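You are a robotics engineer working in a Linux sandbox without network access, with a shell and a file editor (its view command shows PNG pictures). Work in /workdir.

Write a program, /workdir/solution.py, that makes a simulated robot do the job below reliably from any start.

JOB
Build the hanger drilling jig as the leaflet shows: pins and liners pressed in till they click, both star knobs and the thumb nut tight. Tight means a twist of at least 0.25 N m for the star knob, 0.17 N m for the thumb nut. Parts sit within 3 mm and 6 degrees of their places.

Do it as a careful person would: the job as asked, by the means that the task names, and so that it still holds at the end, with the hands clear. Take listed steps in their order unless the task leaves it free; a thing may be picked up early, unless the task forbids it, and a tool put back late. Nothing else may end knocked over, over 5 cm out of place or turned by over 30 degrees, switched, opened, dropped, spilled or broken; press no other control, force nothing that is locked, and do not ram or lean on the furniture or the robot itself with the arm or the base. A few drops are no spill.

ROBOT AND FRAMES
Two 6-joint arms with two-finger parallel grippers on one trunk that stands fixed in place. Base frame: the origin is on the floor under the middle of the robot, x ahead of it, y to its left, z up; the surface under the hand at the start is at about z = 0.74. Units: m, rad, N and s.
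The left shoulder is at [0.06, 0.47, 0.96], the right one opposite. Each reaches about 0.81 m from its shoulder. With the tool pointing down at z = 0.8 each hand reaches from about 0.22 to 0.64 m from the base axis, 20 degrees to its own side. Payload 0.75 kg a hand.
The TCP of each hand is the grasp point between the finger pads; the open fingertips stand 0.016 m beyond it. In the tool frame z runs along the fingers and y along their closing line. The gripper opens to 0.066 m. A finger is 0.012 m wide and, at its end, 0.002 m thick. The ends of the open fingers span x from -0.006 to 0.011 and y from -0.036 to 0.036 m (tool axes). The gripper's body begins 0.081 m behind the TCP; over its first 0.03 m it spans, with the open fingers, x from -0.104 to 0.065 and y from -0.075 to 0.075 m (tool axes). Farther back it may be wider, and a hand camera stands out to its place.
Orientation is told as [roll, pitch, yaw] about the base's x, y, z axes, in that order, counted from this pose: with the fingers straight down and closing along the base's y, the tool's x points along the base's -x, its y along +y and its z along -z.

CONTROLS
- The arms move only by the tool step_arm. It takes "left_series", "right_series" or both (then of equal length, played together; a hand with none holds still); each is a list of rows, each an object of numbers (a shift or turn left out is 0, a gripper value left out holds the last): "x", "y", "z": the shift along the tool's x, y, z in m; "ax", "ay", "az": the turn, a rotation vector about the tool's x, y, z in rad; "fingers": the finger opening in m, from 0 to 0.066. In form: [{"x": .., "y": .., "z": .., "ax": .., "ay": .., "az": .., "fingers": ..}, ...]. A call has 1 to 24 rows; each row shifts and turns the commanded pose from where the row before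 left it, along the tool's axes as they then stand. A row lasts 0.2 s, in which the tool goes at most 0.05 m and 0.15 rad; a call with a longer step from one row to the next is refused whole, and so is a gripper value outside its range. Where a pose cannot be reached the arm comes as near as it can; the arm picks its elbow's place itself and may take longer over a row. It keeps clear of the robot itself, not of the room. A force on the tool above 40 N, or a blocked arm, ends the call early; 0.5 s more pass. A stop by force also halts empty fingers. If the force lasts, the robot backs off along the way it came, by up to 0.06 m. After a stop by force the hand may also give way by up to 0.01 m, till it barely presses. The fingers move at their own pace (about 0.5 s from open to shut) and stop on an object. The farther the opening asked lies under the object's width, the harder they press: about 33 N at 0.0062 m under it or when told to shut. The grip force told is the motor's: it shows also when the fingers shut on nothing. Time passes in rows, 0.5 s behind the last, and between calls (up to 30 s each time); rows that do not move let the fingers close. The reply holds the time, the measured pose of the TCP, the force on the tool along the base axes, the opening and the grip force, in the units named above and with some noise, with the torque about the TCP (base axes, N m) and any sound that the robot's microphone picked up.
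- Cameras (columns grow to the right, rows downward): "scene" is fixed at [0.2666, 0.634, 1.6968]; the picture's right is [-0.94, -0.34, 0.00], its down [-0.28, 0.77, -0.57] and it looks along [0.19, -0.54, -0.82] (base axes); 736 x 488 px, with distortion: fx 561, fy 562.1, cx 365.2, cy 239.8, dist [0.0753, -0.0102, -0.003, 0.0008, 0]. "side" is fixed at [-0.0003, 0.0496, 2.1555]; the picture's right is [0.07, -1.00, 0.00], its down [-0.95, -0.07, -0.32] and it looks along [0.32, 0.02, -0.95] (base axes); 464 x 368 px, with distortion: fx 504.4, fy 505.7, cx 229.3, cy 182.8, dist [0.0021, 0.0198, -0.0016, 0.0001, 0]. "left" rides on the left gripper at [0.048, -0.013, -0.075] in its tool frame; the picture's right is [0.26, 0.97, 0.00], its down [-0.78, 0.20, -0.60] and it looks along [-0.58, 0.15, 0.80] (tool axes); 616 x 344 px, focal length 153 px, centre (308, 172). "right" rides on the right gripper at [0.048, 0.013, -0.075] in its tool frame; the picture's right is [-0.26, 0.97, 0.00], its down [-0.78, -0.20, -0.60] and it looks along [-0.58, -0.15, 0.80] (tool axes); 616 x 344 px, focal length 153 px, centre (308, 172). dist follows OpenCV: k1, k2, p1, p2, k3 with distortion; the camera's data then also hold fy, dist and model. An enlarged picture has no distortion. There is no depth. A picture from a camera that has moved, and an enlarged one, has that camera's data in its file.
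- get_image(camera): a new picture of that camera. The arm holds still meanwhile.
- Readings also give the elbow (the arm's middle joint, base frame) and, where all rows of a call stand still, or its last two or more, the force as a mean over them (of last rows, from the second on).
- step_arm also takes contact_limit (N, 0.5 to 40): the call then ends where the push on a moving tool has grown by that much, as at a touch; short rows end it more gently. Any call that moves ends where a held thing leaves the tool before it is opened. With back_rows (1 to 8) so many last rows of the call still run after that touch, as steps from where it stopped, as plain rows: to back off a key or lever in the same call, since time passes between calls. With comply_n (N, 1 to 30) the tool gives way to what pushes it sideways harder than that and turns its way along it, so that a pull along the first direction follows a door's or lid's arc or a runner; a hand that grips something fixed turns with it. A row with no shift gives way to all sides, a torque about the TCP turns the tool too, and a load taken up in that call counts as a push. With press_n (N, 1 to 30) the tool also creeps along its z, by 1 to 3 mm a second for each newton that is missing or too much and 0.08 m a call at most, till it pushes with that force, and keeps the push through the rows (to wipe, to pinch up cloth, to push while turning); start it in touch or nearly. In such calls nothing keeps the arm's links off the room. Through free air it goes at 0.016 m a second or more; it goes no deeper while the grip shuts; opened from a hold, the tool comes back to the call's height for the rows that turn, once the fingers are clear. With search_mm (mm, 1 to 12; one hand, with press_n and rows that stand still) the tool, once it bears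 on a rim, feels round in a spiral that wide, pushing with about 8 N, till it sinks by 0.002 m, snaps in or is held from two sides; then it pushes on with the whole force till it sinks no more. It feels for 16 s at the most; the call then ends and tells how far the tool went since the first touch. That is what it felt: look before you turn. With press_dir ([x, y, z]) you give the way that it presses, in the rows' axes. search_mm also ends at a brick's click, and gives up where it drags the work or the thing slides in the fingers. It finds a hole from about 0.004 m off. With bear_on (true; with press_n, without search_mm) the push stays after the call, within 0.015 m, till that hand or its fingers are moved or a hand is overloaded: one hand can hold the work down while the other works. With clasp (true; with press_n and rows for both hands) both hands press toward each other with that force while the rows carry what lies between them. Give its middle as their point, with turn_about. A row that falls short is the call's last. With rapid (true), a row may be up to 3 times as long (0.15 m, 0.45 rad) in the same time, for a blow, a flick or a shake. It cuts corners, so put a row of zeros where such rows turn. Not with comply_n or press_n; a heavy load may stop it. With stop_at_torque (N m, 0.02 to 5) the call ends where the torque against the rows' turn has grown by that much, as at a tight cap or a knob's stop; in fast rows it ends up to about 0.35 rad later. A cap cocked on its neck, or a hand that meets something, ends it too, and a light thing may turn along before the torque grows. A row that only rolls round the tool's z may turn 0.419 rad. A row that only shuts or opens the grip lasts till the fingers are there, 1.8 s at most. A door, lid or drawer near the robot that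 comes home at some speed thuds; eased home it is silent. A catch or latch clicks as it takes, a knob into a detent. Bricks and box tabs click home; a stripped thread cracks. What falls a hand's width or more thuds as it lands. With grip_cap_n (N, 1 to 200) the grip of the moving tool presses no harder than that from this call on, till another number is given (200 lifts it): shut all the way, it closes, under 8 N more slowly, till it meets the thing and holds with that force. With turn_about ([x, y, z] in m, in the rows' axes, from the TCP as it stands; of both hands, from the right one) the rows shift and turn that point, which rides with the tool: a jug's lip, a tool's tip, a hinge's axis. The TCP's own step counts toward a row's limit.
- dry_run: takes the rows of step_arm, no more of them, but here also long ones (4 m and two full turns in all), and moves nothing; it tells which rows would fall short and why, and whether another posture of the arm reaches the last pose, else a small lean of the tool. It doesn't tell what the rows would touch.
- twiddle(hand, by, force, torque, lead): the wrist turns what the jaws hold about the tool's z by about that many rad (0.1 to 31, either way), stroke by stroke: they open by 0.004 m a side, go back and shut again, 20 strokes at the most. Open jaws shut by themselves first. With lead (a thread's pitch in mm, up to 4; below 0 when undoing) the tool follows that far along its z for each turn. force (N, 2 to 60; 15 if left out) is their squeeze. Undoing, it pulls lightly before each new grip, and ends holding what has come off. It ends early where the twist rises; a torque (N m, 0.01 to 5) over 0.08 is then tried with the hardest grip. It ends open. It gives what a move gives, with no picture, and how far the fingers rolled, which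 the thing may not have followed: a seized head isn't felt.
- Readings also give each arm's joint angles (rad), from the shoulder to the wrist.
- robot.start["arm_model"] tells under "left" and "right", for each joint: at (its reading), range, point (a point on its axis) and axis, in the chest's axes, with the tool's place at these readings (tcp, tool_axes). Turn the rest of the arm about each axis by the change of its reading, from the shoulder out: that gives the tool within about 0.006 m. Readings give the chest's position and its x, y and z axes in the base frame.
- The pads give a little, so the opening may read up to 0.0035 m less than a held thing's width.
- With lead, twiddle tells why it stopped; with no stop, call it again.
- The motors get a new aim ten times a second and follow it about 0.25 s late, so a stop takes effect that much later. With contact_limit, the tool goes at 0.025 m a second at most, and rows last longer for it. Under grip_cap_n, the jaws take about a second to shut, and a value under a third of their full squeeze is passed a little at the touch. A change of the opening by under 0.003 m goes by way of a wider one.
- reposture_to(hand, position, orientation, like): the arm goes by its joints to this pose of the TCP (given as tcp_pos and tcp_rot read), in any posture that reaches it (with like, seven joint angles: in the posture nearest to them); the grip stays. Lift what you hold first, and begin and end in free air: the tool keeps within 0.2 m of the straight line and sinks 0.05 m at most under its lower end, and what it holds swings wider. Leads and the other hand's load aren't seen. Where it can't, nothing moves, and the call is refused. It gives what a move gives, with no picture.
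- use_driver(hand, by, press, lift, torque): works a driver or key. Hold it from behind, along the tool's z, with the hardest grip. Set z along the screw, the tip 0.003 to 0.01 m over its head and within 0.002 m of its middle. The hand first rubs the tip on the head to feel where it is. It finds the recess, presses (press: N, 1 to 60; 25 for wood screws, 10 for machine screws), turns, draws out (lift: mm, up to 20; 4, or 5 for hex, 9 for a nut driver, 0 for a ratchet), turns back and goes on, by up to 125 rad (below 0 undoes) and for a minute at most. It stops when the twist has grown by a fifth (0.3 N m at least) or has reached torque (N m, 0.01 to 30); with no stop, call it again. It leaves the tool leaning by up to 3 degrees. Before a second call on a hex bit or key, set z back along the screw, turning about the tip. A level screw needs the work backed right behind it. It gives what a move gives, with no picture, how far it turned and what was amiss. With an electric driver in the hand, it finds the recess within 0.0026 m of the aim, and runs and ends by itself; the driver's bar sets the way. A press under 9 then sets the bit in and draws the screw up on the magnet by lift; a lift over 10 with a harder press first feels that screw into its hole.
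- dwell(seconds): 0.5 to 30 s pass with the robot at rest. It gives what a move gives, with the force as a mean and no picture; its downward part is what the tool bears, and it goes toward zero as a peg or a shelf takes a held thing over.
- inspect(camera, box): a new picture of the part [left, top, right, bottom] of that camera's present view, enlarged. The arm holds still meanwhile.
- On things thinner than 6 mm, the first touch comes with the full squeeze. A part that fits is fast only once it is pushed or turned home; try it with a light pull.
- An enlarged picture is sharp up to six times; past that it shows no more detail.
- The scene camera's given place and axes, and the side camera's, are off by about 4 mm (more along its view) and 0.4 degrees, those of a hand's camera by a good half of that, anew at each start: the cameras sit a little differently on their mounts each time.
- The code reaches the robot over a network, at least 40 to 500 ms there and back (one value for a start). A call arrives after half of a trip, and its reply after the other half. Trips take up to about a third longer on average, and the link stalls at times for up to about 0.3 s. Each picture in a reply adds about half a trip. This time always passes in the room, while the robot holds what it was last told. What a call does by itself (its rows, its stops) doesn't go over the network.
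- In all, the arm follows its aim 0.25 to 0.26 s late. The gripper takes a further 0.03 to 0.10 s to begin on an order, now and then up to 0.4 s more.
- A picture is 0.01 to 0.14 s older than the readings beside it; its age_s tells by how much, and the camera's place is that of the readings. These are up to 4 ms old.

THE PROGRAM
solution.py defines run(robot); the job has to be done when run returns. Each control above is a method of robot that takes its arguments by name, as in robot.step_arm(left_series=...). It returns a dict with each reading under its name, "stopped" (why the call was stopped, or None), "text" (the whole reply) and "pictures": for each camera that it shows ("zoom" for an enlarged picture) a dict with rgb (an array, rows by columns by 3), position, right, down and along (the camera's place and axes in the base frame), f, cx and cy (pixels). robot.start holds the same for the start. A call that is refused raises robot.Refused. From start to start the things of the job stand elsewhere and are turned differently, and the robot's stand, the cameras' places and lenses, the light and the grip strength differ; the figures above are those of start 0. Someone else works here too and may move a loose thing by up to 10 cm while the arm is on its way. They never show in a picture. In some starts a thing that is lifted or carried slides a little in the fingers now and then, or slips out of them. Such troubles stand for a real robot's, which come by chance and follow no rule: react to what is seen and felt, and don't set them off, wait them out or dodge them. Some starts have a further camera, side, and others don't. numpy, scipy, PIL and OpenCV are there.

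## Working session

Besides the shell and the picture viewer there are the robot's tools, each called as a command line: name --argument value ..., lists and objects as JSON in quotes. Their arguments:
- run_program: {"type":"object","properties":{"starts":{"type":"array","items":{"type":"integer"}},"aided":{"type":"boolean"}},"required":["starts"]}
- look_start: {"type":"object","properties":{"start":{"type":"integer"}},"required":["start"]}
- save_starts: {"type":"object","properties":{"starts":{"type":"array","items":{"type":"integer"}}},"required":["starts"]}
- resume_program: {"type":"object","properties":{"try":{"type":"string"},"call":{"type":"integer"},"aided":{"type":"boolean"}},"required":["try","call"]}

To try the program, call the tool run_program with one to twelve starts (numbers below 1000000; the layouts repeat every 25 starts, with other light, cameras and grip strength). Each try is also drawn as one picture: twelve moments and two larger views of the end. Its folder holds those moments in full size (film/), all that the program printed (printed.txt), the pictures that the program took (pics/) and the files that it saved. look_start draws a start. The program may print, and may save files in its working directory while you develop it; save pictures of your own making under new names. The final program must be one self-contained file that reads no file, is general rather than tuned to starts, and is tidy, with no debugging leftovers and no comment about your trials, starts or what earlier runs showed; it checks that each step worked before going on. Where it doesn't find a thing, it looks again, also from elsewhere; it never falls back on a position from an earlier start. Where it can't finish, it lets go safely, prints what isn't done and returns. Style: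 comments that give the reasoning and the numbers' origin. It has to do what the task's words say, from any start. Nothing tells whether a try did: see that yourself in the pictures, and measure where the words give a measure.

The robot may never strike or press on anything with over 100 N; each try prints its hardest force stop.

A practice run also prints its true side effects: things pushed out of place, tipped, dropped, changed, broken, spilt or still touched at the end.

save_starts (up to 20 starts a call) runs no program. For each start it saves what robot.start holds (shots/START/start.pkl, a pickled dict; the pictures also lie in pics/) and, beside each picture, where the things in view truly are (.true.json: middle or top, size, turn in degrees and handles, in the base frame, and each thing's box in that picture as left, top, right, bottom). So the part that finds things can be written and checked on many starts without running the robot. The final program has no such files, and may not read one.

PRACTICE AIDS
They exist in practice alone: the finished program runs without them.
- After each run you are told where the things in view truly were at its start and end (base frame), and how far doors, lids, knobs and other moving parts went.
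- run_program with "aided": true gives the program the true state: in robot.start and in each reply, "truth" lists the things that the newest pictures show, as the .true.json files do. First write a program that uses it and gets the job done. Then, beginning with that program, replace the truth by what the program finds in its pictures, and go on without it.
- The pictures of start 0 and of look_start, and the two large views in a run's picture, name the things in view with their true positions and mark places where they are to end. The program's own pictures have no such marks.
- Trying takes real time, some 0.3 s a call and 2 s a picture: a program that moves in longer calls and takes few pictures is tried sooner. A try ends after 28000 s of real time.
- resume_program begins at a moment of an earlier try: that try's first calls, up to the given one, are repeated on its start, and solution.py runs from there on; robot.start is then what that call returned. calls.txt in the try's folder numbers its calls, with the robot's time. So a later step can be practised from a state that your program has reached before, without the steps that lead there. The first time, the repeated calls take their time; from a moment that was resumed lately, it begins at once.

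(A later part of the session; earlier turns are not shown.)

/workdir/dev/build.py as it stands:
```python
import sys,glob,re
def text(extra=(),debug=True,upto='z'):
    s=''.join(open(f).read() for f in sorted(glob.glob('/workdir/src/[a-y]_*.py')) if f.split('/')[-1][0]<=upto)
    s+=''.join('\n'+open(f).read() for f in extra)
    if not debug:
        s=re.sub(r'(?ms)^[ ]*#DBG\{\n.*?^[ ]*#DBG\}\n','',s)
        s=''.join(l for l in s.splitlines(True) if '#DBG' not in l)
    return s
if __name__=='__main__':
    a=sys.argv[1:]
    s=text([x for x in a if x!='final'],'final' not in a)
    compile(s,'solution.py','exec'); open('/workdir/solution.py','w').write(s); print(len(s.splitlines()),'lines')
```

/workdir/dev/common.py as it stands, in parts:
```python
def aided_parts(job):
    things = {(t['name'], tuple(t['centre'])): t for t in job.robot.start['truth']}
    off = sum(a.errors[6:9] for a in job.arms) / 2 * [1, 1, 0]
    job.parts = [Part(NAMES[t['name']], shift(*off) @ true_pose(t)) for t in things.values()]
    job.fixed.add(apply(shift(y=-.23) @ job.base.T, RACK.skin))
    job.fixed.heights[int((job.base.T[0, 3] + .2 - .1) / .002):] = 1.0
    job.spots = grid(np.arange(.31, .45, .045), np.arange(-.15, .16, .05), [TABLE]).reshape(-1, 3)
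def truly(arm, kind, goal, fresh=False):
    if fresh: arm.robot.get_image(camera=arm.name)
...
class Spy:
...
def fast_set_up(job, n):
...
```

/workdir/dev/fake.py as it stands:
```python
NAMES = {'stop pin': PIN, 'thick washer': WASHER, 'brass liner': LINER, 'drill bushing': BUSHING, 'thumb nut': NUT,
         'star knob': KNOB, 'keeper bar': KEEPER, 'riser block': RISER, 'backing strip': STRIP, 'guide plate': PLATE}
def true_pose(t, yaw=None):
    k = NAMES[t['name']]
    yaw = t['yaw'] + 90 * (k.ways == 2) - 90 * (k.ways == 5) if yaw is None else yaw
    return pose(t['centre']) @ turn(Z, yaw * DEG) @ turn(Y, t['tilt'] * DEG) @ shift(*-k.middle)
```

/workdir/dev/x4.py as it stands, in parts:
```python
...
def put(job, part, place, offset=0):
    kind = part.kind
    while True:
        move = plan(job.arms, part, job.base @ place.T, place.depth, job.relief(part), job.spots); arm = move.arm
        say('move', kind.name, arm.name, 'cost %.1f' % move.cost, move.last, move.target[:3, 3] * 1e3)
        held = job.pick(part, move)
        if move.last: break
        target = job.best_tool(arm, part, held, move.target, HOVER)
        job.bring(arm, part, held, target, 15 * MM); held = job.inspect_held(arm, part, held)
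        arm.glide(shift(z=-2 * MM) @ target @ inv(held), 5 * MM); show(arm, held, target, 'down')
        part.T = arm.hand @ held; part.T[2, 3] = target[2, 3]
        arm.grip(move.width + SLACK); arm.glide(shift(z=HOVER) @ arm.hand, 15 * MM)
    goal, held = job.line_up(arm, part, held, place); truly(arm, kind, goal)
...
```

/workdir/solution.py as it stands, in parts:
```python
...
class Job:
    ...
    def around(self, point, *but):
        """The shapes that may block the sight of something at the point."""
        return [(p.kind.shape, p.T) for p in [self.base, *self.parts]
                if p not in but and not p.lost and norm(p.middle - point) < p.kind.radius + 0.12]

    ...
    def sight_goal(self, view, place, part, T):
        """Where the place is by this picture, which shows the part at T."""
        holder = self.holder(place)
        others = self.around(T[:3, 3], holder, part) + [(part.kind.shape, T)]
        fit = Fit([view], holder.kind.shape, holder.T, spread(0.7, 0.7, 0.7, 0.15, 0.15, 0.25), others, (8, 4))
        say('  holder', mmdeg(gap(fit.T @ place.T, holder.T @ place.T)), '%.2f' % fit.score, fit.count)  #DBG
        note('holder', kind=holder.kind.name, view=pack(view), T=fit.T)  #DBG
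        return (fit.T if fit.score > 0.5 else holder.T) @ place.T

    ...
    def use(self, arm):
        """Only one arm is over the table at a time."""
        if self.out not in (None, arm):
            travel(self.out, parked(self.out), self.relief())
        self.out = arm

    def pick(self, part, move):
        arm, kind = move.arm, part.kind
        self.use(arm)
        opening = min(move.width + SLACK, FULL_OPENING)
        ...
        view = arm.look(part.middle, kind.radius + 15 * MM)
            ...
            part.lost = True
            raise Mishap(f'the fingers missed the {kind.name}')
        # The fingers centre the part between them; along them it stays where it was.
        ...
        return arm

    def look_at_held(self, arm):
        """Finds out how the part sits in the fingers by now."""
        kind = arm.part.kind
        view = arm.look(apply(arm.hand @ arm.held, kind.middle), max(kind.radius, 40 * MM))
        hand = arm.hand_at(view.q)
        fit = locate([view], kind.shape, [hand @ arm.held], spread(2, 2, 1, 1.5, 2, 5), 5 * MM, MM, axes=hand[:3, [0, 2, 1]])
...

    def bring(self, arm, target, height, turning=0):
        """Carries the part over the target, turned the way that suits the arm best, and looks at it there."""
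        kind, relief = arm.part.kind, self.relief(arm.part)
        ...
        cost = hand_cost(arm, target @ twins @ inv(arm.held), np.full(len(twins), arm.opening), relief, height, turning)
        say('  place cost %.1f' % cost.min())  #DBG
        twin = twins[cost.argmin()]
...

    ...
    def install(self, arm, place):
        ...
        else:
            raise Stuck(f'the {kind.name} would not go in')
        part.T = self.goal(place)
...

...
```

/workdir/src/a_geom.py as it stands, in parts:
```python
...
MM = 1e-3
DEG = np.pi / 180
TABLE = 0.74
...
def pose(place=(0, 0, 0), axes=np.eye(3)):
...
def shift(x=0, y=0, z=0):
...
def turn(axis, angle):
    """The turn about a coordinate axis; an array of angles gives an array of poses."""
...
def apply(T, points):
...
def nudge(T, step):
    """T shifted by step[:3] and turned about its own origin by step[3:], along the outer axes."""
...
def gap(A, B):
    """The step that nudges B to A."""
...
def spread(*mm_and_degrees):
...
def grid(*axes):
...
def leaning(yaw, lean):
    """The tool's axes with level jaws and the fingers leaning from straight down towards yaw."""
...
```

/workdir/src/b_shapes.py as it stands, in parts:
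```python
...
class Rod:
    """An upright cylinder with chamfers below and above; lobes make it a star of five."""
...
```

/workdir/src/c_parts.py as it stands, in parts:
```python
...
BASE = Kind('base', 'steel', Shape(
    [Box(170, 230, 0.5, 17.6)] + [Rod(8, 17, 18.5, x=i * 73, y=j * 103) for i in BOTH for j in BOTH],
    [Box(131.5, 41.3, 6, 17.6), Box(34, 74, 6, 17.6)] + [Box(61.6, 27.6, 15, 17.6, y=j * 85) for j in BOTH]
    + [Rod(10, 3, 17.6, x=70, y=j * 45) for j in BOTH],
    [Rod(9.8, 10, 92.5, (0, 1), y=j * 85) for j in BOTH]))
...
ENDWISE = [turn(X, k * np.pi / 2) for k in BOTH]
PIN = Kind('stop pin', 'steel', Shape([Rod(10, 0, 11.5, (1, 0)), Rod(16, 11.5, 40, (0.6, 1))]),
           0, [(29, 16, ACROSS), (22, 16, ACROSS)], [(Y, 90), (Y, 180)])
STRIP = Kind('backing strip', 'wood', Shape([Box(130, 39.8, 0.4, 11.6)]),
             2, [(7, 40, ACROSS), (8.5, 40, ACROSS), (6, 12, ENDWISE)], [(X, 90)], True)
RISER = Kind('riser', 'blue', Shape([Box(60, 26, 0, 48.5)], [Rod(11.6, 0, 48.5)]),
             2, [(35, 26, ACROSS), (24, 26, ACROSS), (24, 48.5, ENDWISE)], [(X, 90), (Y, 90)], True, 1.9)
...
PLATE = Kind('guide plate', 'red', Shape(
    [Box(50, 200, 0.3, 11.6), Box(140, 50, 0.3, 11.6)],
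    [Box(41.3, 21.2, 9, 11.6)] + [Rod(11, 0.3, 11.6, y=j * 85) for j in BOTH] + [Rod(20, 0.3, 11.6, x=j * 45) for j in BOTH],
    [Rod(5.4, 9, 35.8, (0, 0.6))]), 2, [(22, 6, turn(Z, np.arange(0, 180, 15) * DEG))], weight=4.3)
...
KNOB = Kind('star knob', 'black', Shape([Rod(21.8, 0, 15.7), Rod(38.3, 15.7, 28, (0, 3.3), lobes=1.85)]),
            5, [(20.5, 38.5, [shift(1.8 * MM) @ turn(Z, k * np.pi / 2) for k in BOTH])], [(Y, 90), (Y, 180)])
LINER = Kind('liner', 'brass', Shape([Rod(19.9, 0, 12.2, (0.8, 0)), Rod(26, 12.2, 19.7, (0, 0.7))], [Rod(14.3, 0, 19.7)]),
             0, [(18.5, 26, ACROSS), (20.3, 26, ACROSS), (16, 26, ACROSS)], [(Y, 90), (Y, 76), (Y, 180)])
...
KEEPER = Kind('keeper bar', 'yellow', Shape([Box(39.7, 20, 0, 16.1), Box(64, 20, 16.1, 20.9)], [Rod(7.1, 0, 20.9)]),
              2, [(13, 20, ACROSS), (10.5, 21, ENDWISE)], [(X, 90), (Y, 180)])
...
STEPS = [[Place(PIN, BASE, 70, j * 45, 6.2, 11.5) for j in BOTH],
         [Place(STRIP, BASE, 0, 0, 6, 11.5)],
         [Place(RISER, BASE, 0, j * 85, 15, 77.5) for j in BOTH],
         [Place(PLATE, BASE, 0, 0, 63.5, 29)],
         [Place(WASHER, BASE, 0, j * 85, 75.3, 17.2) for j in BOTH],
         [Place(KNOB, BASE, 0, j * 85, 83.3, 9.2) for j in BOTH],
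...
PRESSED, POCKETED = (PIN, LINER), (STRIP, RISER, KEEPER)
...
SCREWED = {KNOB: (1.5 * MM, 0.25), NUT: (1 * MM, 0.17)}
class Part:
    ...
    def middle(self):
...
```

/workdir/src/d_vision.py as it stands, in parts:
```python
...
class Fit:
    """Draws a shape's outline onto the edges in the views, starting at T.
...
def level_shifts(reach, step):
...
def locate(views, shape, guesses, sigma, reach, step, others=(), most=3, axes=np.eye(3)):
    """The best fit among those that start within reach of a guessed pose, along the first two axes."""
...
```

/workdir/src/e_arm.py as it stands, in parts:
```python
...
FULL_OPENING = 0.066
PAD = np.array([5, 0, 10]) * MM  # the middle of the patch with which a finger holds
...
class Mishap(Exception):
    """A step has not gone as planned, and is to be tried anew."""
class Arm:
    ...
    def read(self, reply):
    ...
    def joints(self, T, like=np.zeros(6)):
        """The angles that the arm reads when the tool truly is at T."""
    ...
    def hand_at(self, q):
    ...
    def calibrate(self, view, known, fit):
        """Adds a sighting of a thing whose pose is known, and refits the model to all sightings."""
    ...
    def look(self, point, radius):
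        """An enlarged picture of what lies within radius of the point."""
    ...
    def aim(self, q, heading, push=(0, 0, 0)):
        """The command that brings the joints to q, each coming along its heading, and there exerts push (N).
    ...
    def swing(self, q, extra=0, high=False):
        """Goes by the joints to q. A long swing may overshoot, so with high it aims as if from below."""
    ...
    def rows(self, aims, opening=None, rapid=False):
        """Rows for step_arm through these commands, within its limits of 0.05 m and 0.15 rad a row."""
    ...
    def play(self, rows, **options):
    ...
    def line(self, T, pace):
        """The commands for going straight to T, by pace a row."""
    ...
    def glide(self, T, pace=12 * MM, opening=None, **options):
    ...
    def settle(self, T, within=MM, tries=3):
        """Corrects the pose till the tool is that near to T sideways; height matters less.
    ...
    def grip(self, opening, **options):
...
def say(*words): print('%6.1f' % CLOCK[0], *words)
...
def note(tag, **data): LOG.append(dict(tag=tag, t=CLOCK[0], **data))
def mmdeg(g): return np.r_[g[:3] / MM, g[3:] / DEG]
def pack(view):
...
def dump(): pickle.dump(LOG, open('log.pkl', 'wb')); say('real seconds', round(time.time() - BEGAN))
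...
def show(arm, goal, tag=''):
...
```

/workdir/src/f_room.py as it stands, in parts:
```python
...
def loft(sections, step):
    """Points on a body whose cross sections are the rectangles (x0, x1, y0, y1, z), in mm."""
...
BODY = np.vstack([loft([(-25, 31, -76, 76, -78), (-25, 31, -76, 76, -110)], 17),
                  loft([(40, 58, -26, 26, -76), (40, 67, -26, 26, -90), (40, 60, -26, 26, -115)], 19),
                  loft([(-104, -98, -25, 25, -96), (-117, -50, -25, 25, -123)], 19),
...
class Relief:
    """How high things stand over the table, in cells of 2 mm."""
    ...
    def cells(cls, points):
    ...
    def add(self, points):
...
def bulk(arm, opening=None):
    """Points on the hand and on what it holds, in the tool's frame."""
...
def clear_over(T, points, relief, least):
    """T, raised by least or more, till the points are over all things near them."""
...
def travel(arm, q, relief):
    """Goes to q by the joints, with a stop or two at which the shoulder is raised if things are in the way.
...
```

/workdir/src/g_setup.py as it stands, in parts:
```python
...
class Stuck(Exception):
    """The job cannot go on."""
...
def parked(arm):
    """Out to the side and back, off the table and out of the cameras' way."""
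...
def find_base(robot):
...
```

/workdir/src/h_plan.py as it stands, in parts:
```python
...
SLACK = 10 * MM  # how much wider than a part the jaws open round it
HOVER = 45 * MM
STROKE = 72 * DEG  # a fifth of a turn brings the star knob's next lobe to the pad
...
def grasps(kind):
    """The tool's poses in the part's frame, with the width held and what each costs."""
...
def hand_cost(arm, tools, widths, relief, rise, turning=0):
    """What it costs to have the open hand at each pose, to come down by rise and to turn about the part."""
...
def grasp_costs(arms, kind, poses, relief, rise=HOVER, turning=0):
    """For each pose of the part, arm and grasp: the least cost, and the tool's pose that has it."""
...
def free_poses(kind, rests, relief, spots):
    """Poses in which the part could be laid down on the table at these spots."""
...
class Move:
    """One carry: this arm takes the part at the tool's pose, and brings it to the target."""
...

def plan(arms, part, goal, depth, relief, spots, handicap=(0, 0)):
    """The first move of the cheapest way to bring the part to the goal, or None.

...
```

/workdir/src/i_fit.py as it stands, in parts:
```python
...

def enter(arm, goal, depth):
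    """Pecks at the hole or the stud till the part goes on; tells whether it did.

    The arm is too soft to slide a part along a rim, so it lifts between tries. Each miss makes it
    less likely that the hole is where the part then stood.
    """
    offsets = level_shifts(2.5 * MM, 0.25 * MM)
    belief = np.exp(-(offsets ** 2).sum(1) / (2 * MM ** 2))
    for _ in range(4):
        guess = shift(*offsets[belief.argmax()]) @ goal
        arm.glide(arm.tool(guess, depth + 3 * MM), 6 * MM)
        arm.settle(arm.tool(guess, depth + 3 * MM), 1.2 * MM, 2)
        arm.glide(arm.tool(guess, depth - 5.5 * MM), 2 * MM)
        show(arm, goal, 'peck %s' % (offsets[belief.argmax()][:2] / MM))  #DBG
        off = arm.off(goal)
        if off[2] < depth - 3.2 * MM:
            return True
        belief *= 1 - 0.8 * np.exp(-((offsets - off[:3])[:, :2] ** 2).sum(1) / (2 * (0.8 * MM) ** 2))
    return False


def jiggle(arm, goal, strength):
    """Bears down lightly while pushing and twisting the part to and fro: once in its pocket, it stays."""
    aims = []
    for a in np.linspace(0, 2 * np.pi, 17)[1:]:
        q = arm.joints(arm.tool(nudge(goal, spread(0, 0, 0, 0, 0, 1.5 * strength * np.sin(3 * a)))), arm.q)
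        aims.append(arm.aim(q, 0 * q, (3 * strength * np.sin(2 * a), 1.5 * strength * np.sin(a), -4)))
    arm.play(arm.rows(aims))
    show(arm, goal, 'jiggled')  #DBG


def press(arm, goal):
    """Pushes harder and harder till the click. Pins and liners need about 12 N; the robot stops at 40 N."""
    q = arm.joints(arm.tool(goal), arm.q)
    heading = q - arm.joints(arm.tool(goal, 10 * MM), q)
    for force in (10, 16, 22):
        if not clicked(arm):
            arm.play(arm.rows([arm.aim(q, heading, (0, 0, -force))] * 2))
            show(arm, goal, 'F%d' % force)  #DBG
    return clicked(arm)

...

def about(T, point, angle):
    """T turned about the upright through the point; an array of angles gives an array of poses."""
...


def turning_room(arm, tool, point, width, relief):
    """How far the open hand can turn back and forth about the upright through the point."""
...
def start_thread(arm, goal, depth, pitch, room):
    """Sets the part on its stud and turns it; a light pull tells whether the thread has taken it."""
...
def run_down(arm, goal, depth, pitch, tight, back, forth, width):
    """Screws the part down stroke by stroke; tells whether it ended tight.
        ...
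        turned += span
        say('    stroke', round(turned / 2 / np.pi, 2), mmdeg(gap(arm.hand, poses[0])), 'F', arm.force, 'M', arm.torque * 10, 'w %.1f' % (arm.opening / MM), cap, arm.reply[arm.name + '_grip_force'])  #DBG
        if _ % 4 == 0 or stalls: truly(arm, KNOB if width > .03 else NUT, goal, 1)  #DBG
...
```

```bash
cd /workdir; python3 - <<'E'
import re
def sub(f,a,b,n=1):
    s=open(f).read(); assert s.count(a)>=1,(f,a); open(f,'w').write(s.replace(a,b) if n==0 else s.replace(a,b,n))
sub('src/c_parts.py',"Rod(16, 11.5, 40, (0.6, 1))","Rod(16, 11.5, 40, (0.6, 1.5))")
sub('src/f_room.py',"loft([(40, 58, -26, 26, -76), (40, 67, -26, 26, -90), (40, 60, -26, 26, -115)], 19)","loft([(38, 65, -26, 26, -73), (38, 68, -26, 26, -90), (40, 60, -26, 26, -115)], 17)")
s=open('src/i_fit.py').read()
head=s[:s.index('def enter(')]; tail=s[s.index('def about('):]
mid='''def enter(arm, goal, depth):
    """Pecks at the hole or the stud till the part goes on; tells whether it did.

    The arm is too soft to slide a part along a rim, so it lifts between tries. Each miss makes it
    less likely that the hole is where the part then stood.
    """
    offsets = level_shifts(2.5 * MM, 0.25 * MM)
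    belief = np.exp(-(offsets ** 2).sum(1) / (2 * MM ** 2))
    for _ in range(4):
        guess = shift(*offsets[belief.argmax()]) @ goal
        arm.glide(arm.tool(guess, depth + 3 * MM), 6 * MM)
        arm.settle(arm.tool(guess, depth + 3 * MM), 1.2 * MM, 2)
        arm.glide(arm.tool(guess, depth - 8 * MM), 2.4 * MM)
        show(arm, goal, 'peck %s' % (offsets[belief.argmax()][:2] / MM))  #DBG
        off = arm.off(goal)
        if off[2] < depth - 4 * MM:
            return True
        belief *= 1 - 0.8 * np.exp(-((offsets - off[:3])[:, :2] ** 2).sum(1) / (2 * (0.8 * MM) ** 2))
    return False


def jiggle(arm, goal, strength):
    """Bears down lightly while pushing and twisting the part to and fro: once in its pocket, it stays."""
    aims = []
    for a in np.linspace(0, 2 * np.pi, 17)[1:]:
        q = arm.joints(arm.tool(nudge(goal, spread(0, 0, 0, 0, 0, 1.5 * strength * np.sin(3 * a)))), arm.q)
        aims.append(arm.aim(q, 0 * q, (3 * strength * np.sin(2 * a), 1.5 * strength * np.sin(a), -4)))
    arm.play(arm.rows(aims))
    show(arm, goal, 'jiggled')  #DBG


def press(arm, tool, forces):
    """Pushes down towards the tool's pose with each force (N) in turn; tells whether it clicked."""
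    q = arm.joints(tool, arm.q)
    heading = q - arm.joints(shift(z=10 * MM) @ tool, q)
    for force in forces:
        if not clicked(arm):
            arm.play(arm.rows([arm.aim(q, heading, (0, 0, -force))] * 2))
            say('    F%d' % force, mmdeg(gap(arm.hand, tool)), 'F', arm.force, 'M', arm.torque * 10)  #DBG
    return clicked(arm)


def clicked(arm):
    return 'snap' in arm.heard or 'click' in arm.heard


def drive_home(arm, goal, depth, strength):
    """Brings a part that has entered down to its seat; tells whether it may be let go."""
    kind = arm.part.kind
    arm.glide(arm.tool(goal, -1.5 * MM), 5 * MM, **({'contact_limit': 25} if depth > 20 * MM else {}))
    show(arm, goal, 'down')  #DBG
    if kind in PRESSED:
        # The catch gives at 12 to 15 N; at about 18 N the part would slide in the pads.
        if arm.off(goal)[2] < 7 * MM:
            press(arm, arm.tool(goal), (9, 13, 16))
        return arm.off(goal)[2] < 7 * MM
    # The pockets of the risers and the keeper are 2.6 mm deep: too little to tell by the readings.
    if kind in (RISER, KEEPER) and arm.off(goal)[2] < 6 * MM or kind is STRIP and arm.off(goal)[2] > MM:
        jiggle(arm, goal, strength)
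    if arm.off(goal)[2] > 2 * MM:
        jiggle(arm, goal, 1.4 * strength)
    return arm.off(goal)[2] < 3.5 * MM


def tamp(arm, part, relief):
    """Pushes a pin or a liner that stands in its hole home with the fingertips; tells whether it clicked.

    The tips stand on the middle of a pin, and on both sides of a liner's bore.
    """
    opening = 18 * MM if part.kind is LINER else 3 * MM
    top = apply(part.T, 2 * part.kind.middle)
    tools = np.array([pose(top) @ leaning(yaw * DEG, lean * DEG) @ shift(-10.5 * MM * (lean > 0), 0, -16 * MM)
                      for yaw in range(0, 360, 15) for lean in range(-40, 50, 5)])
    cost = hand_cost(arm, shift(z=-6 * MM) @ tools, np.full(len(tools), opening - SLACK), relief, 30 * MM)
    if not np.isfinite(cost.min()):
        return False
    tool = tools[cost.argmin()]
    travel(arm, arm.joints(shift(z=25 * MM) @ tool), relief)
    arm.grip(opening)
    arm.glide(shift(z=3 * MM) @ tool, 8 * MM)
    arm.settle(shift(z=3 * MM) @ tool)
    arm.glide(shift(z=-2 * MM) @ tool, 2 * MM)
    press(arm, shift(z=-4 * MM) @ tool, (9, 14, 19, 24))
    arm.play(arm.rows([arm.aim(arm.q, 0 * arm.q)] * 2 + arm.line(shift(z=40 * MM) @ tool, 12 * MM)))
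    return clicked(arm)


'''
open('src/i_fit.py','w').write(head+mid+tail)
E
cat > src/k_job.py <<'E'


# ---------------------------------------------------------------- the job

class Job:
    def __init__(self, robot):
        self.robot = robot
        self.arms = [Arm(robot, name) for name in ('left', 'right')]
        self.parts, self.fixed, self.out = [], Relief(), None
        self.dice = np.random.default_rng(0)

    def set_up(self):
        for arm in self.arms:
            arm.swing(parked(arm))
        self.base = Part(BASE, find_base(self.robot))
        self.fixed.add(self.base.skin)
        for arm in self.arms:
            self.use(arm)
            calibrate(arm, self.base.T, self.fixed)

    # -- what stands where

    def relief(self, *but):
        relief = Relief(self.fixed.heights)
        for part in self.parts:
            if part not in but and not part.lost and all(arm.part is not part for arm in self.arms):
                relief.add(part.skin)
        return relief

    def around(self, point, *but):
        """The shapes that may block the sight of something at the point."""
        return [(p.kind.shape, p.T) for p in [self.base, *self.parts]
                if p not in but and not p.lost and norm(p.middle - point) < p.kind.radius + 0.12]

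    def loose(self, kind=None):
        return [p for p in self.parts if not p.place and not p.lost and kind in (None, p.kind)]

    def holder(self, place):
        return next(p for p in [self.base, *self.parts] if p.kind is place.holder)

    def goal(self, place):
        return self.holder(place).T @ place.T

    def sight_goal(self, view, place, part, T):
        """Where the place is by this picture, which shows the part at T."""
        holder = self.holder(place)
        others = self.around(T[:3, 3], holder, part) + [(part.kind.shape, T)]
        fit = Fit([view], holder.kind.shape, holder.T, spread(0.7, 0.7, 0.7, 0.15, 0.15, 0.25), others, (8, 4))
        say('  holder', mmdeg(gap(fit.T @ place.T, holder.T @ place.T)), '%.2f' % fit.score, fit.count)  #DBG
        return (fit.T if fit.score > 0.5 else holder.T) @ place.T

    # -- carrying

    def use(self, arm):
        """Only one arm is over the table at a time."""
        if self.out not in (None, arm):
            travel(self.out, parked(self.out), self.relief())
        self.out = arm

    def pick(self, part, move):
        """Takes the part, unless a close look shows it too far from where the move was planned for."""
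        arm, kind = move.arm, part.kind
        self.use(arm)
        opening = min(move.width + SLACK, FULL_OPENING)
        travel(arm, arm.joints(clear_over(move.tool, bulk(arm, opening), self.relief(), 35 * MM)), self.relief())
        view = arm.look(part.middle, kind.radius + 15 * MM)
        fit = locate([view], kind.shape, [part.T], spread(5, 5, 0.6, 0.5, 0.5, 5), 12 * MM, 2 * MM, self.around(part.middle, part))
        say('pick', kind.name, arm.name, 'lean', round(np.arcsin(-move.tool[2, 0]) / DEG), 'q', arm.q, 'seen', mmdeg(gap(fit.T, part.T)), '%.2f' % fit.score)  #DBG
        note('pick', kind=kind.name, view=pack(view), T=fit.T, was=part.T)  #DBG
        if fit.score < 0.4:
            part.lost = True
            raise Mishap(f'the {kind.name} is not where it was')
        tool, part.T = fit.T @ inv(part.T) @ move.tool, fit.T
        if not np.isfinite(hand_cost(arm, tool[None], np.array([move.width]), self.relief(part), HOVER)[0]):
            return False
        arm.play([{'fingers': opening}] + arm.rows(arm.line(shift(z=1.5 * MM) @ tool, 12 * MM)))
        arm.settle(tool, 1.5 * MM)
        arm.grip(0, grip_cap_n=200)
        say('  gripped', round(arm.opening / MM, 1), arm.reply[arm.name + '_grip_force'], 'off', mmdeg(gap(arm.hand, tool)))  #DBG
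        # The pads give up to 3.5 mm.
        if not -4.5 * MM < arm.opening - move.width < 3 * MM:
            part.lost = True
            arm.grip(opening)
            raise Mishap(f'the fingers missed the {kind.name}')
        # The fingers centre the part between them; along them it stays where it was.
        x, _, z = (inv(arm.hand) @ tool)[:3, 3]
        arm.part, arm.held = part, shift(x, 0, z) @ inv(tool) @ part.T
        arm.glide(clear_over(arm.hand, bulk(arm), self.relief(), 30 * MM), 15 * MM)
        return True

    def look_at_held(self, arm):
        """Finds out how the part sits in the fingers by now.

        One picture tells little about distance, so a slide is believed only if it fits clearly better.
        """
        kind = arm.part.kind
        view = arm.look(apply(arm.hand @ arm.held, kind.middle), max(kind.radius, 40 * MM))
        hand = arm.hand_at(view.q)
        was, axes = hand @ arm.held, hand[:3, [0, 2, 1]]
        fit = Fit([view], kind.shape, was, spread(0.8, 0.7, 0.5, 0.7, 1, 1.2), axes=axes)
        swivels = [hand @ pose(PAD) @ turn(Y, a * DEG) @ pose(-PAD) @ arm.held for a in range(-24, 25, 6)]
        slid = locate([view], kind.shape, swivels, spread(3, 3, 0.7, 1.5, 2, 5), 10 * MM, 1.25 * MM, most=4, axes=axes)
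        say('  held', mmdeg(gap(inv(hand) @ fit.T, arm.held)), '%.2f' % fit.score, fit.count, 'or', mmdeg(gap(inv(hand) @ slid.T, arm.held)), '%.2f' % slid.score, 'opening', round(arm.opening / MM, 1))  #DBG
        note('held', kind=kind.name, view=pack(view), T=fit.T, slid=slid.T, was=was)  #DBG
        arm.held = inv(hand) @ (slid if slid.score > max(fit.score + 0.06, 0.45) else fit).T
        return view

    def bring(self, arm, target, height, turning=0):
        """Carries the part over the target, turned the way that suits the arm best, and looks at it there."""
        kind, relief = arm.part.kind, self.relief()
        twins = kind.twins if kind.ways else np.vstack([turn(Z, a * DEG) @ kind.twins for a in (0, 5, 10)])
        costs = lambda twins: hand_cost(arm, target @ twins @ inv(arm.held), np.full(len(twins), arm.opening), relief, height, turning)
        cost = costs(twins)
        for _ in range(3):
            say('  place cost %.1f' % cost.min())  #DBG
            if not np.isfinite(cost.min()):
                break
            best = cost.argmin()
            travel(arm, arm.joints(arm.tool(target @ twins[best], height)), relief)
            view = self.look_at_held(arm)
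            cost = costs(twins)
            if cost[best] < cost.min() + 3:
                return twins[best], view
        raise Mishap(f'the {kind.name} sits badly in the fingers')

    def let_go(self, arm, T):
        """Takes the push off, opens the fingers on the part, which is then at T, and rises clear."""
        arm.part.T, arm.part, opening = T, None, min(arm.opening + 1.5 * MM + SLACK, FULL_OPENING)
        above = clear_over(arm.hand, bulk(arm, opening), self.relief(), 35 * MM)
        arm.play(arm.rows([arm.aim(arm.q, 0 * arm.q)] * 2) + [{'fingers': float(opening)}] + arm.rows(arm.line(above, 15 * MM)))

    def lay_down(self, arm, target):
        target = target @ self.bring(arm, target, 10 * MM)[0]
        arm.glide(arm.tool(target, -MM), 5 * MM)
        show(arm, target, 'laid')  #DBG
        self.let_go(arm, shift(*arm.off(target)[:2]) @ target)

    def get_rid(self, arm):
        """Lays the held part down wherever the hand can."""
        kind, relief = arm.part.kind, self.relief()
        stops = free_poses(kind, range(len(kind.rests)), relief, self.spots(kind))
        stops = (stops[:, None] @ kind.twins).reshape(-1, 4, 4)
        cost = hand_cost(arm, stops @ inv(arm.held), np.full(len(stops), arm.opening), relief, HOVER)
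        self.lay_down(arm, stops[(cost + 4 * (np.abs(stops[:, 2, 2]) < 0.9)).argmin()])

    # -- installing

    def install(self, arm, place):
        part, kind = arm.part, place.kind
        twin, view = self.bring(arm, self.goal(place), place.depth + 8 * MM, STROKE * (kind in SCREWED))
        for attempt in range(3):
            goal = self.sight_goal(view, place, part, arm.hand_at(view.q) @ arm.held) @ twin
            arm.heard = ''
            if kind in SCREWED:
                pitch, tight = SCREWED[kind]
                back, forth = turning_room(arm, arm.tool(goal), goal[:3, 3], kind.grips[0][1] * MM + SLACK, self.relief())
                say('  room', round(back / DEG), round(forth / DEG))  #DBG
                done = start_thread(arm, goal, place.depth, pitch, forth) and run_down(arm, goal, place.depth, pitch, tight, back, forth, kind.grips[0][1] * MM)
                arm.part = part
            else:
                done = enter(arm, goal, place.depth) and drive_home(arm, goal, place.depth, 1 + attempt / 4)
            if done:
                break
            arm.glide(shift(z=place.depth + 8 * MM - arm.off(goal)[2]) @ arm.hand, 8 * MM)
            view = self.look_at_held(arm)
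        else:
            raise Mishap(f'the {kind.name} would not go in')
        self.let_go(arm, self.goal(place))
        seated = self.check(arm, part, place)
        for _ in range(3 * (kind in PRESSED)):
            if not clicked(arm) and not seated or FORCE_TAMP:
                tamp(arm, part, self.relief(part))
                seated = self.check(arm, part, place)
        if not seated:
            raise Mishap(f'the {kind.name} is not down in its place')
        part.place = place

    def check(self, arm, part, place):
        """Looks where the part has come to rest; tells whether that is its place."""
        kind = part.kind
        view = arm.look(part.middle, max(kind.radius + 10 * MM, 50 * MM))
        T = self.sight_goal(view, place, part, part.T)
        starts = [shift(z=height * MM) @ T @ turn(Z, a * DEG) for height in (0, 2.6, 5.5)
                  for a in (range(0, 72, 12) if kind is KNOB else [0])]
        fit = locate([view], kind.shape, starts, spread(0.5, 0.5, 2, 1, 1, 5 if kind is KNOB else 1), 0, MM,
                     self.around(part.middle, part), most=6)
        off = gap(fit.T, T)
        say('  CHECK', mmdeg(off), '%.2f' % fit.score, fit.count)  #DBG
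        note('check', kind=kind.name, view=pack(view), T=fit.T, was=T)  #DBG
        truly(arm, kind, T)  #DBG
        if fit.score < 0.3:
            part.lost = True
            raise Mishap(f'the {kind.name} is not seen in its place')
        seated = off[2] < 1.6 * MM and norm(off[3:5]) < 3 * DEG
        part.T = self.goal(place) if seated and kind is not PLATE else fit.T
        return seated

    # -- the order of work

    def plan(self, part, place=None):
        handicap = [2 * (arm is not self.out) for arm in self.arms]
        # After a mishap the costs are shaken, so that the same grasp is not tried again and again.
        handicap = np.array(handicap)[:, None] + 2 * part.mishaps * self.dice.random((2, len(grasps(part.kind)[0])))
        return plan(self.arms, part, place and (self.goal(place), place.depth), self.relief(part), self.spots(part.kind), handicap)

    def in_the_way(self, part, place):
        """A loose part that lies on this part, or on the base once that is to be covered."""
        under = Relief()
        under.add(part.skin)
        if place and place.kind in (STRIP, RISER, PLATE):
            under.add(self.base.skin)
        for other in self.loose():
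            if other is not part and under.heights[under.cells(other.middle)] > TABLE and other.middle[2] > part.middle[2] - 0.03:
                return other

    def next_move(self, places):
        """The part to move next, the move, and the place if that move brings it there."""
        parts = sorted(self.loose(places[0].kind), key=lambda p: p.middle[1])
        # Of two, the left one goes to the left place.
        pairs = [(parts[-1], places[-1]), (parts[0], places[0])]
        for part, place in pairs:
            if other := self.in_the_way(part, place):
                part, place = other, other.kind is part.kind and place or None
            if move := self.plan(part, place):
                return part, move, place if move.last else None
        # Room is made by laying a neighbour aside.
        for other in sorted(self.loose(), key=lambda p: norm(p.middle - part.middle))[:4]:
            if other is not part and (move := self.plan(other)):
                return other, move, None
        raise Stuck(f'no way was found to grasp the {part.kind.name}')

    def work_on(self, places):
        part, move, place = self.next_move(places)
        say('move', part.kind.name, move.arm.name, 'cost %.1f' % move.cost, move.last, move.target[:3, 3] * 1e3)  #DBG
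        try:
            if self.pick(part, move):
                self.install(move.arm, place) if place else self.lay_down(move.arm, move.target)
        except Mishap:
            part.mishaps += 1
            raise

    def recover(self):
        """Leaves the hand empty and clear of things, and finds what has gone astray."""
        arm = self.out
        arm.glide(clear_over(arm.hand, bulk(arm), self.relief(), 15 * MM))
        if arm.part:
            self.get_rid(arm)
        self.find()

    def build(self):
        troubled = False
        for step in STEPS:
            for tries in itertools.count():
                places = [place for place in step if all(p.place is not place for p in self.parts)]
                if not places:
                    break
                if tries > 20:
                    raise Stuck(f'too many tries with the {step[0].kind.name}')
                try:
                    if troubled:
                        self.recover()
                    troubled = False
                    self.work_on(places)
                except Mishap as mishap:
                    print(f'Trying again: {mishap}.')
                    troubled = True
E
python3 - <<'E'
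s=open('/workdir/src/h_plan.py').read()
i=s.index('def plan(')
s=s[:i]+'''def plan(arms, part, goal, relief, spots, handicap):
    """The first move of the cheapest way to bring the part to the goal (a pose and a depth), or None.

    If no single grasp serves both ends, the part is laid down on the way, up to three times: to
    hand it to the other arm, to turn it round or to stand it up. With no goal it is just laid aside.
    """
    kind = part.kind
    first, tools = grasp_costs(arms, kind, part.T[None], relief)
    first = first + handicap
    total, targets = first + np.inf, part.T[None]
    if goal:
        last = 2 * grasp_costs(arms, kind, goal[0][None], relief, goal[1] + 8 * MM, STROKE * (kind in SCREWED))[0]
        total, targets = first + last, goal[0][None]
    if total.min() > 22 and np.isfinite(first.min() + (last.min() if goal else 0)):
        upright = np.abs(part.T[2, 2]) > 0.9 and any(twin[2, 2] * part.T[2, 2] > 0 for twin in kind.twins)
        stops = free_poses(kind, [0] if upright else range(len(kind.rests)), relief, spots)
        stops = stops[norm(stops[:, :2, 3] - part.T[:2, 3], axis=1) > 0.04 * (not goal)]
        # Every further carry takes time and may go wrong: it counts 12.
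        between = grasp_costs(arms, kind, stops, relief)[0] + 6
        rest = np.full(len(stops), np.inf) if goal else 12 * (stops[:, 2, 2] < 0.9)
        for _ in range(3 if goal else 0):
            onward = np.minimum(last[0], (between + rest[:, None, None]).min(0, initial=np.inf))
            rest = (between + onward).min((1, 2), initial=np.inf)
        total, targets = np.vstack([total, first + between + rest[:, None, None]]), np.vstack([targets, stops])
    k, a, g = np.unravel_index(total.argmin(), total.shape)
    if np.isfinite(total[k, a, g]):
        return Move(total[k, a, g], arms[a], tools[0, a, g], grasps(kind)[1][g], targets[k], k == 0)
'''
open('/workdir/src/h_plan.py','w').write(s)
s=open('/workdir/dev/common.py').read()
s=s.replace("""    job.spots = grid(np.arange(.31, .45, .045), np.arange(-.15, .16, .05), [TABLE]).reshape(-1, 3)
""","""    job.spots = lambda kind: grid(np.arange(.31, .45, .045), np.arange(-.15, .16, .05), [TABLE]).reshape(-1, 3)
    def find():
        for p in job.parts:
            if p.lost:
                job.robot.get_image(camera='scene')
                c = [shift(*off) @ true_pose(t) for t in job.robot.last['truth'] if NAMES.get(t['name']) is p.kind]
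                p.T = max(c, key=lambda T: min([norm(T[:3, 3] - o.T[:3, 3]) for o in job.parts if o is not p and o.kind is p.kind] or [0])); p.lost = False
                say('refound', p.kind.name, p.T[:3, 3] * 1e3, p.T[2, 2])
    job.find = find
FORCE_TAMP = False
""")
open('/workdir/dev/common.py','w').write(s)
E
cat > dev/x6.py <<'E'
def run(robot):
    job = Job(Spy(robot))
    try:
        fast_set_up(job, 2); aided_parts(job); job.build()
    finally:
        dump()
E
python3 dev/build.py dev/fake.py dev/common.py dev/x6.py
```

```text
1497 lines
```

```bash
cd /workdir; cat > dev/sub.py <<'E'
def sub(f,a,b,n=1):
    f='/workdir/'+f; s=open(f).read(); assert s.count(a)>=1,(f,a); assert n!=1 or s.count(a)==1,('many',f,a); open(f,'w').write(s.replace(a,b))
E
python3 - <<'E'
exec(open('dev/sub.py').read())
sub('src/k_job.py','''        seated = self.check(arm, part, place)
        for _ in range(3 * (kind in PRESSED)):
            if not clicked(arm) and not seated or FORCE_TAMP:
                tamp(arm, part, self.relief(part))
                seated = self.check(arm, part, place)
        if not seated:
''','''        for _ in range(3 * (kind in PRESSED)):
            if not clicked(arm):
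                self.check(arm, part, place)
                tamp(arm, part, self.relief(part))
        if kind in PRESSED and clicked(arm):
            self.check(arm, part, place)  #DBG
            part.T = self.goal(place)
        elif not self.check(arm, part, place):
''')
sub('src/i_fit.py',"""    return 'snap' in arm.heard or 'click' in arm.heard""","""    \"\"\"A catch snaps as it takes, and pops if the part comes out again.\"\"\"
    return max(arm.heard.rfind('snap'), arm.heard.rfind('click')) > arm.heard.rfind('pop')""")
sub('src/i_fit.py',"""        # The catch gives""","""        if SKIP_PRESS(kind, goal): return True  #DBG
        # The catch gives""")
sub('dev/common.py',"FORCE_TAMP = False","SKIP_PRESS = lambda kind, goal: False")
E
cat > dev/x6.py <<'E'
SKIP_PRESS = lambda kind, goal: goal[1, 3] < .05 if kind is PIN else goal[0, 3] < .52
def run(robot):
    job = Job(Spy(robot))
    try:
        fast_set_up(job, 2); aided_parts(job); job.build()
    finally:
        dump()
E
python3 dev/build.py dev/fake.py dev/common.py dev/x6.py
```

```text
1502 lines
```

run_program --starts '[2]' --aided true

```text
start 2: the program crashed; ended at 293 s after 281 calls; force stops 32, the hardest at 65 N; side effects: dj riser1 is still touched; picture: runs/024_start2/film.png
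truly, at the start (base frame, m): backing strip middle [0.324, 0.209, 0.746], turned 70.0 degrees; guide plate middle [0.532, 0.259, 0.758], turned -15.0 degrees; riser block middle [0.297, 0.369, 0.764], turned -29.0 degrees; thick washer middle [0.324, -0.042, 0.744], turned 168.0 degrees; drill bushing middle [0.336, 0.109, 0.758], turned 138.0 degrees; riser block middle [0.32, 0.285, 0.764], turned -82.0 degrees; thick washer middle [0.317, -0.207, 0.744], turned -135.0 degrees; drill bushing middle [0.331, -0.272, 0.758], turned 37.0 degrees; keeper bar middle [0.398, -0.076, 0.751], turned -11.0 degrees; stop pin middle [0.382, 0.136, 0.76], turned 83.0 degrees; star knob middle [0.514, -0.273, 0.754], turned -38.0 degrees; brass liner middle [0.4, -0.178, 0.75], turned -135.0 degrees; stop pin middle [0.483, -0.071, 0.76], turned 0.0 degrees; star knob middle [0.317, 0.017, 0.754], turned 98.0 degrees; brass liner middle [0.371, 0.005, 0.75], turned -107.0 degrees; thumb nut middle [0.324, -0.131, 0.749], turned 83.0 degrees
truly, at the end (base frame, m): backing strip middle [0.52, 0.07, 0.752], turned -90.0 degrees; guide plate middle [0.532, 0.259, 0.758], turned -15.0 degrees; riser block middle [0.519, 0.155, 0.779], turned -90.0 degrees; thick washer middle [0.324, -0.042, 0.744], turned 168.0 degrees; drill bushing middle [0.336, 0.109, 0.758], turned 138.0 degrees; riser block middle [0.315, 0.133, 0.83], turned 89.0 degrees; thick washer middle [0.317, -0.207, 0.744], turned -135.0 degrees; drill bushing middle [0.331, -0.272, 0.758], turned 37.0 degrees; keeper bar middle [0.398, -0.076, 0.751], turned -11.0 degrees; stop pin middle [0.59, 0.115, 0.766], turned 41.0 degrees; star knob middle [0.514, -0.273, 0.754], turned -38.0 degrees; brass liner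 middle [0.4, -0.178, 0.75], turned -135.0 degrees; stop pin middle [0.59, 0.025, 0.766], turned 10.0 degrees; star knob middle [0.317, 0.017, 0.754], turned 98.0 degrees; brass liner middle [0.371, 0.005, 0.75], turned -107.0 degrees; thumb nut middle [0.324, -0.131, 0.749], turned 83.0 degrees
[ 0.  -2.3  4.5] M [0.9 1.8 0.3] w 25.7
 252.4   held [ 0.1  0.   0.1  0.   0.2 -0. ] 0.87 160 or [ 0.1 -0.   0.4  0.1 -0.5  0. ] 0.91 opening 25.7
 252.4   holder [ 0.1  0.3 -0.3 -0.1  0.   0.1] 0.77 107
 255.3     peck [-0. -0.] [ 3.8 -0.4 76.9  0.3 -1.5 -0.5] F [-6.8 10.   5.8] M [1.6 0.  0.4] w 25.7
 258.5     peck [-0. -0.] [ 3.9 -0.5 76.8 -0.1 -1.2 -0.1] F [ 1.  -3.1  6.1] M [1.4 1.6 0.5] w 25.7
 262.5     peck [-0. -0.] [ 4.3 -0.3 76.8  0.1 -1.4 -0. ] F [ 3.4 -4.1  6.7] M [1.1 1.8 0.5] w 25.7
 266.5     peck [-0. -0.] [ 3.2  0.5 77.   0.4 -1.2 -0.2] F [-9.9 13.9  5.7] M [1.  1.2 0.4] w 25.7
 267.5   held [ 0.  -0.   0.1  0.   0.1 -0. ] 0.87 161 or [ 0.1 -0.   0.3  0.1 -0.7  0.1] 0.90 opening 25.7
Trying again: the riser would not go in.
 268.8   place cost 1.7
Trying again: the left arm refused a move (it found no way there; nothing moved).
 273.3   place cost 1.7
Trying again: the left arm refused a move (it found no way there; nothing moved).
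 275.4   place cost 1.7
Trying again: the left arm refused a move (it found no way there; nothing moved).
 277.5   place cost 1.7
Trying again: the left arm refused a move (it found no way there; nothing moved).
 279.6   place cost 1.7
Trying again: the left arm refused a move (it found no way there; nothing moved).
 281.7   place cost 1.7
Trying again: the left arm refused a move (it found no way there; nothing moved).
 283.8   place cost 1.7
Trying again: the left arm refused a move (it found no way there; nothing moved).
 285.8   place cost 1.7
Trying again: the left arm refused a move (it found no way there; nothing moved).
 288.0   place cost 1.7
Trying again: the left arm refused a move (it found no way there; nothing moved).
 290.1   place cost 1.7
Trying again: the left arm refused a move (it found no way there; nothing moved).
 292.2   place cost 1.7
Trying again: the left arm refused a move (it found no way there; nothing moved).
 293.1 real seconds 502
Traceback (most recent call last):
  File "solution.py", line 1500, in run
    fast_set_up(job, 2); aided_parts(job); job.build()
                                           ~~~~~~~~~^^
  File "solution.py", line 1439, in build
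    raise Stuck(f'too many tries with the {step[0].kind.name}')
<run_path>.Stuck: too many tries with the riser
```

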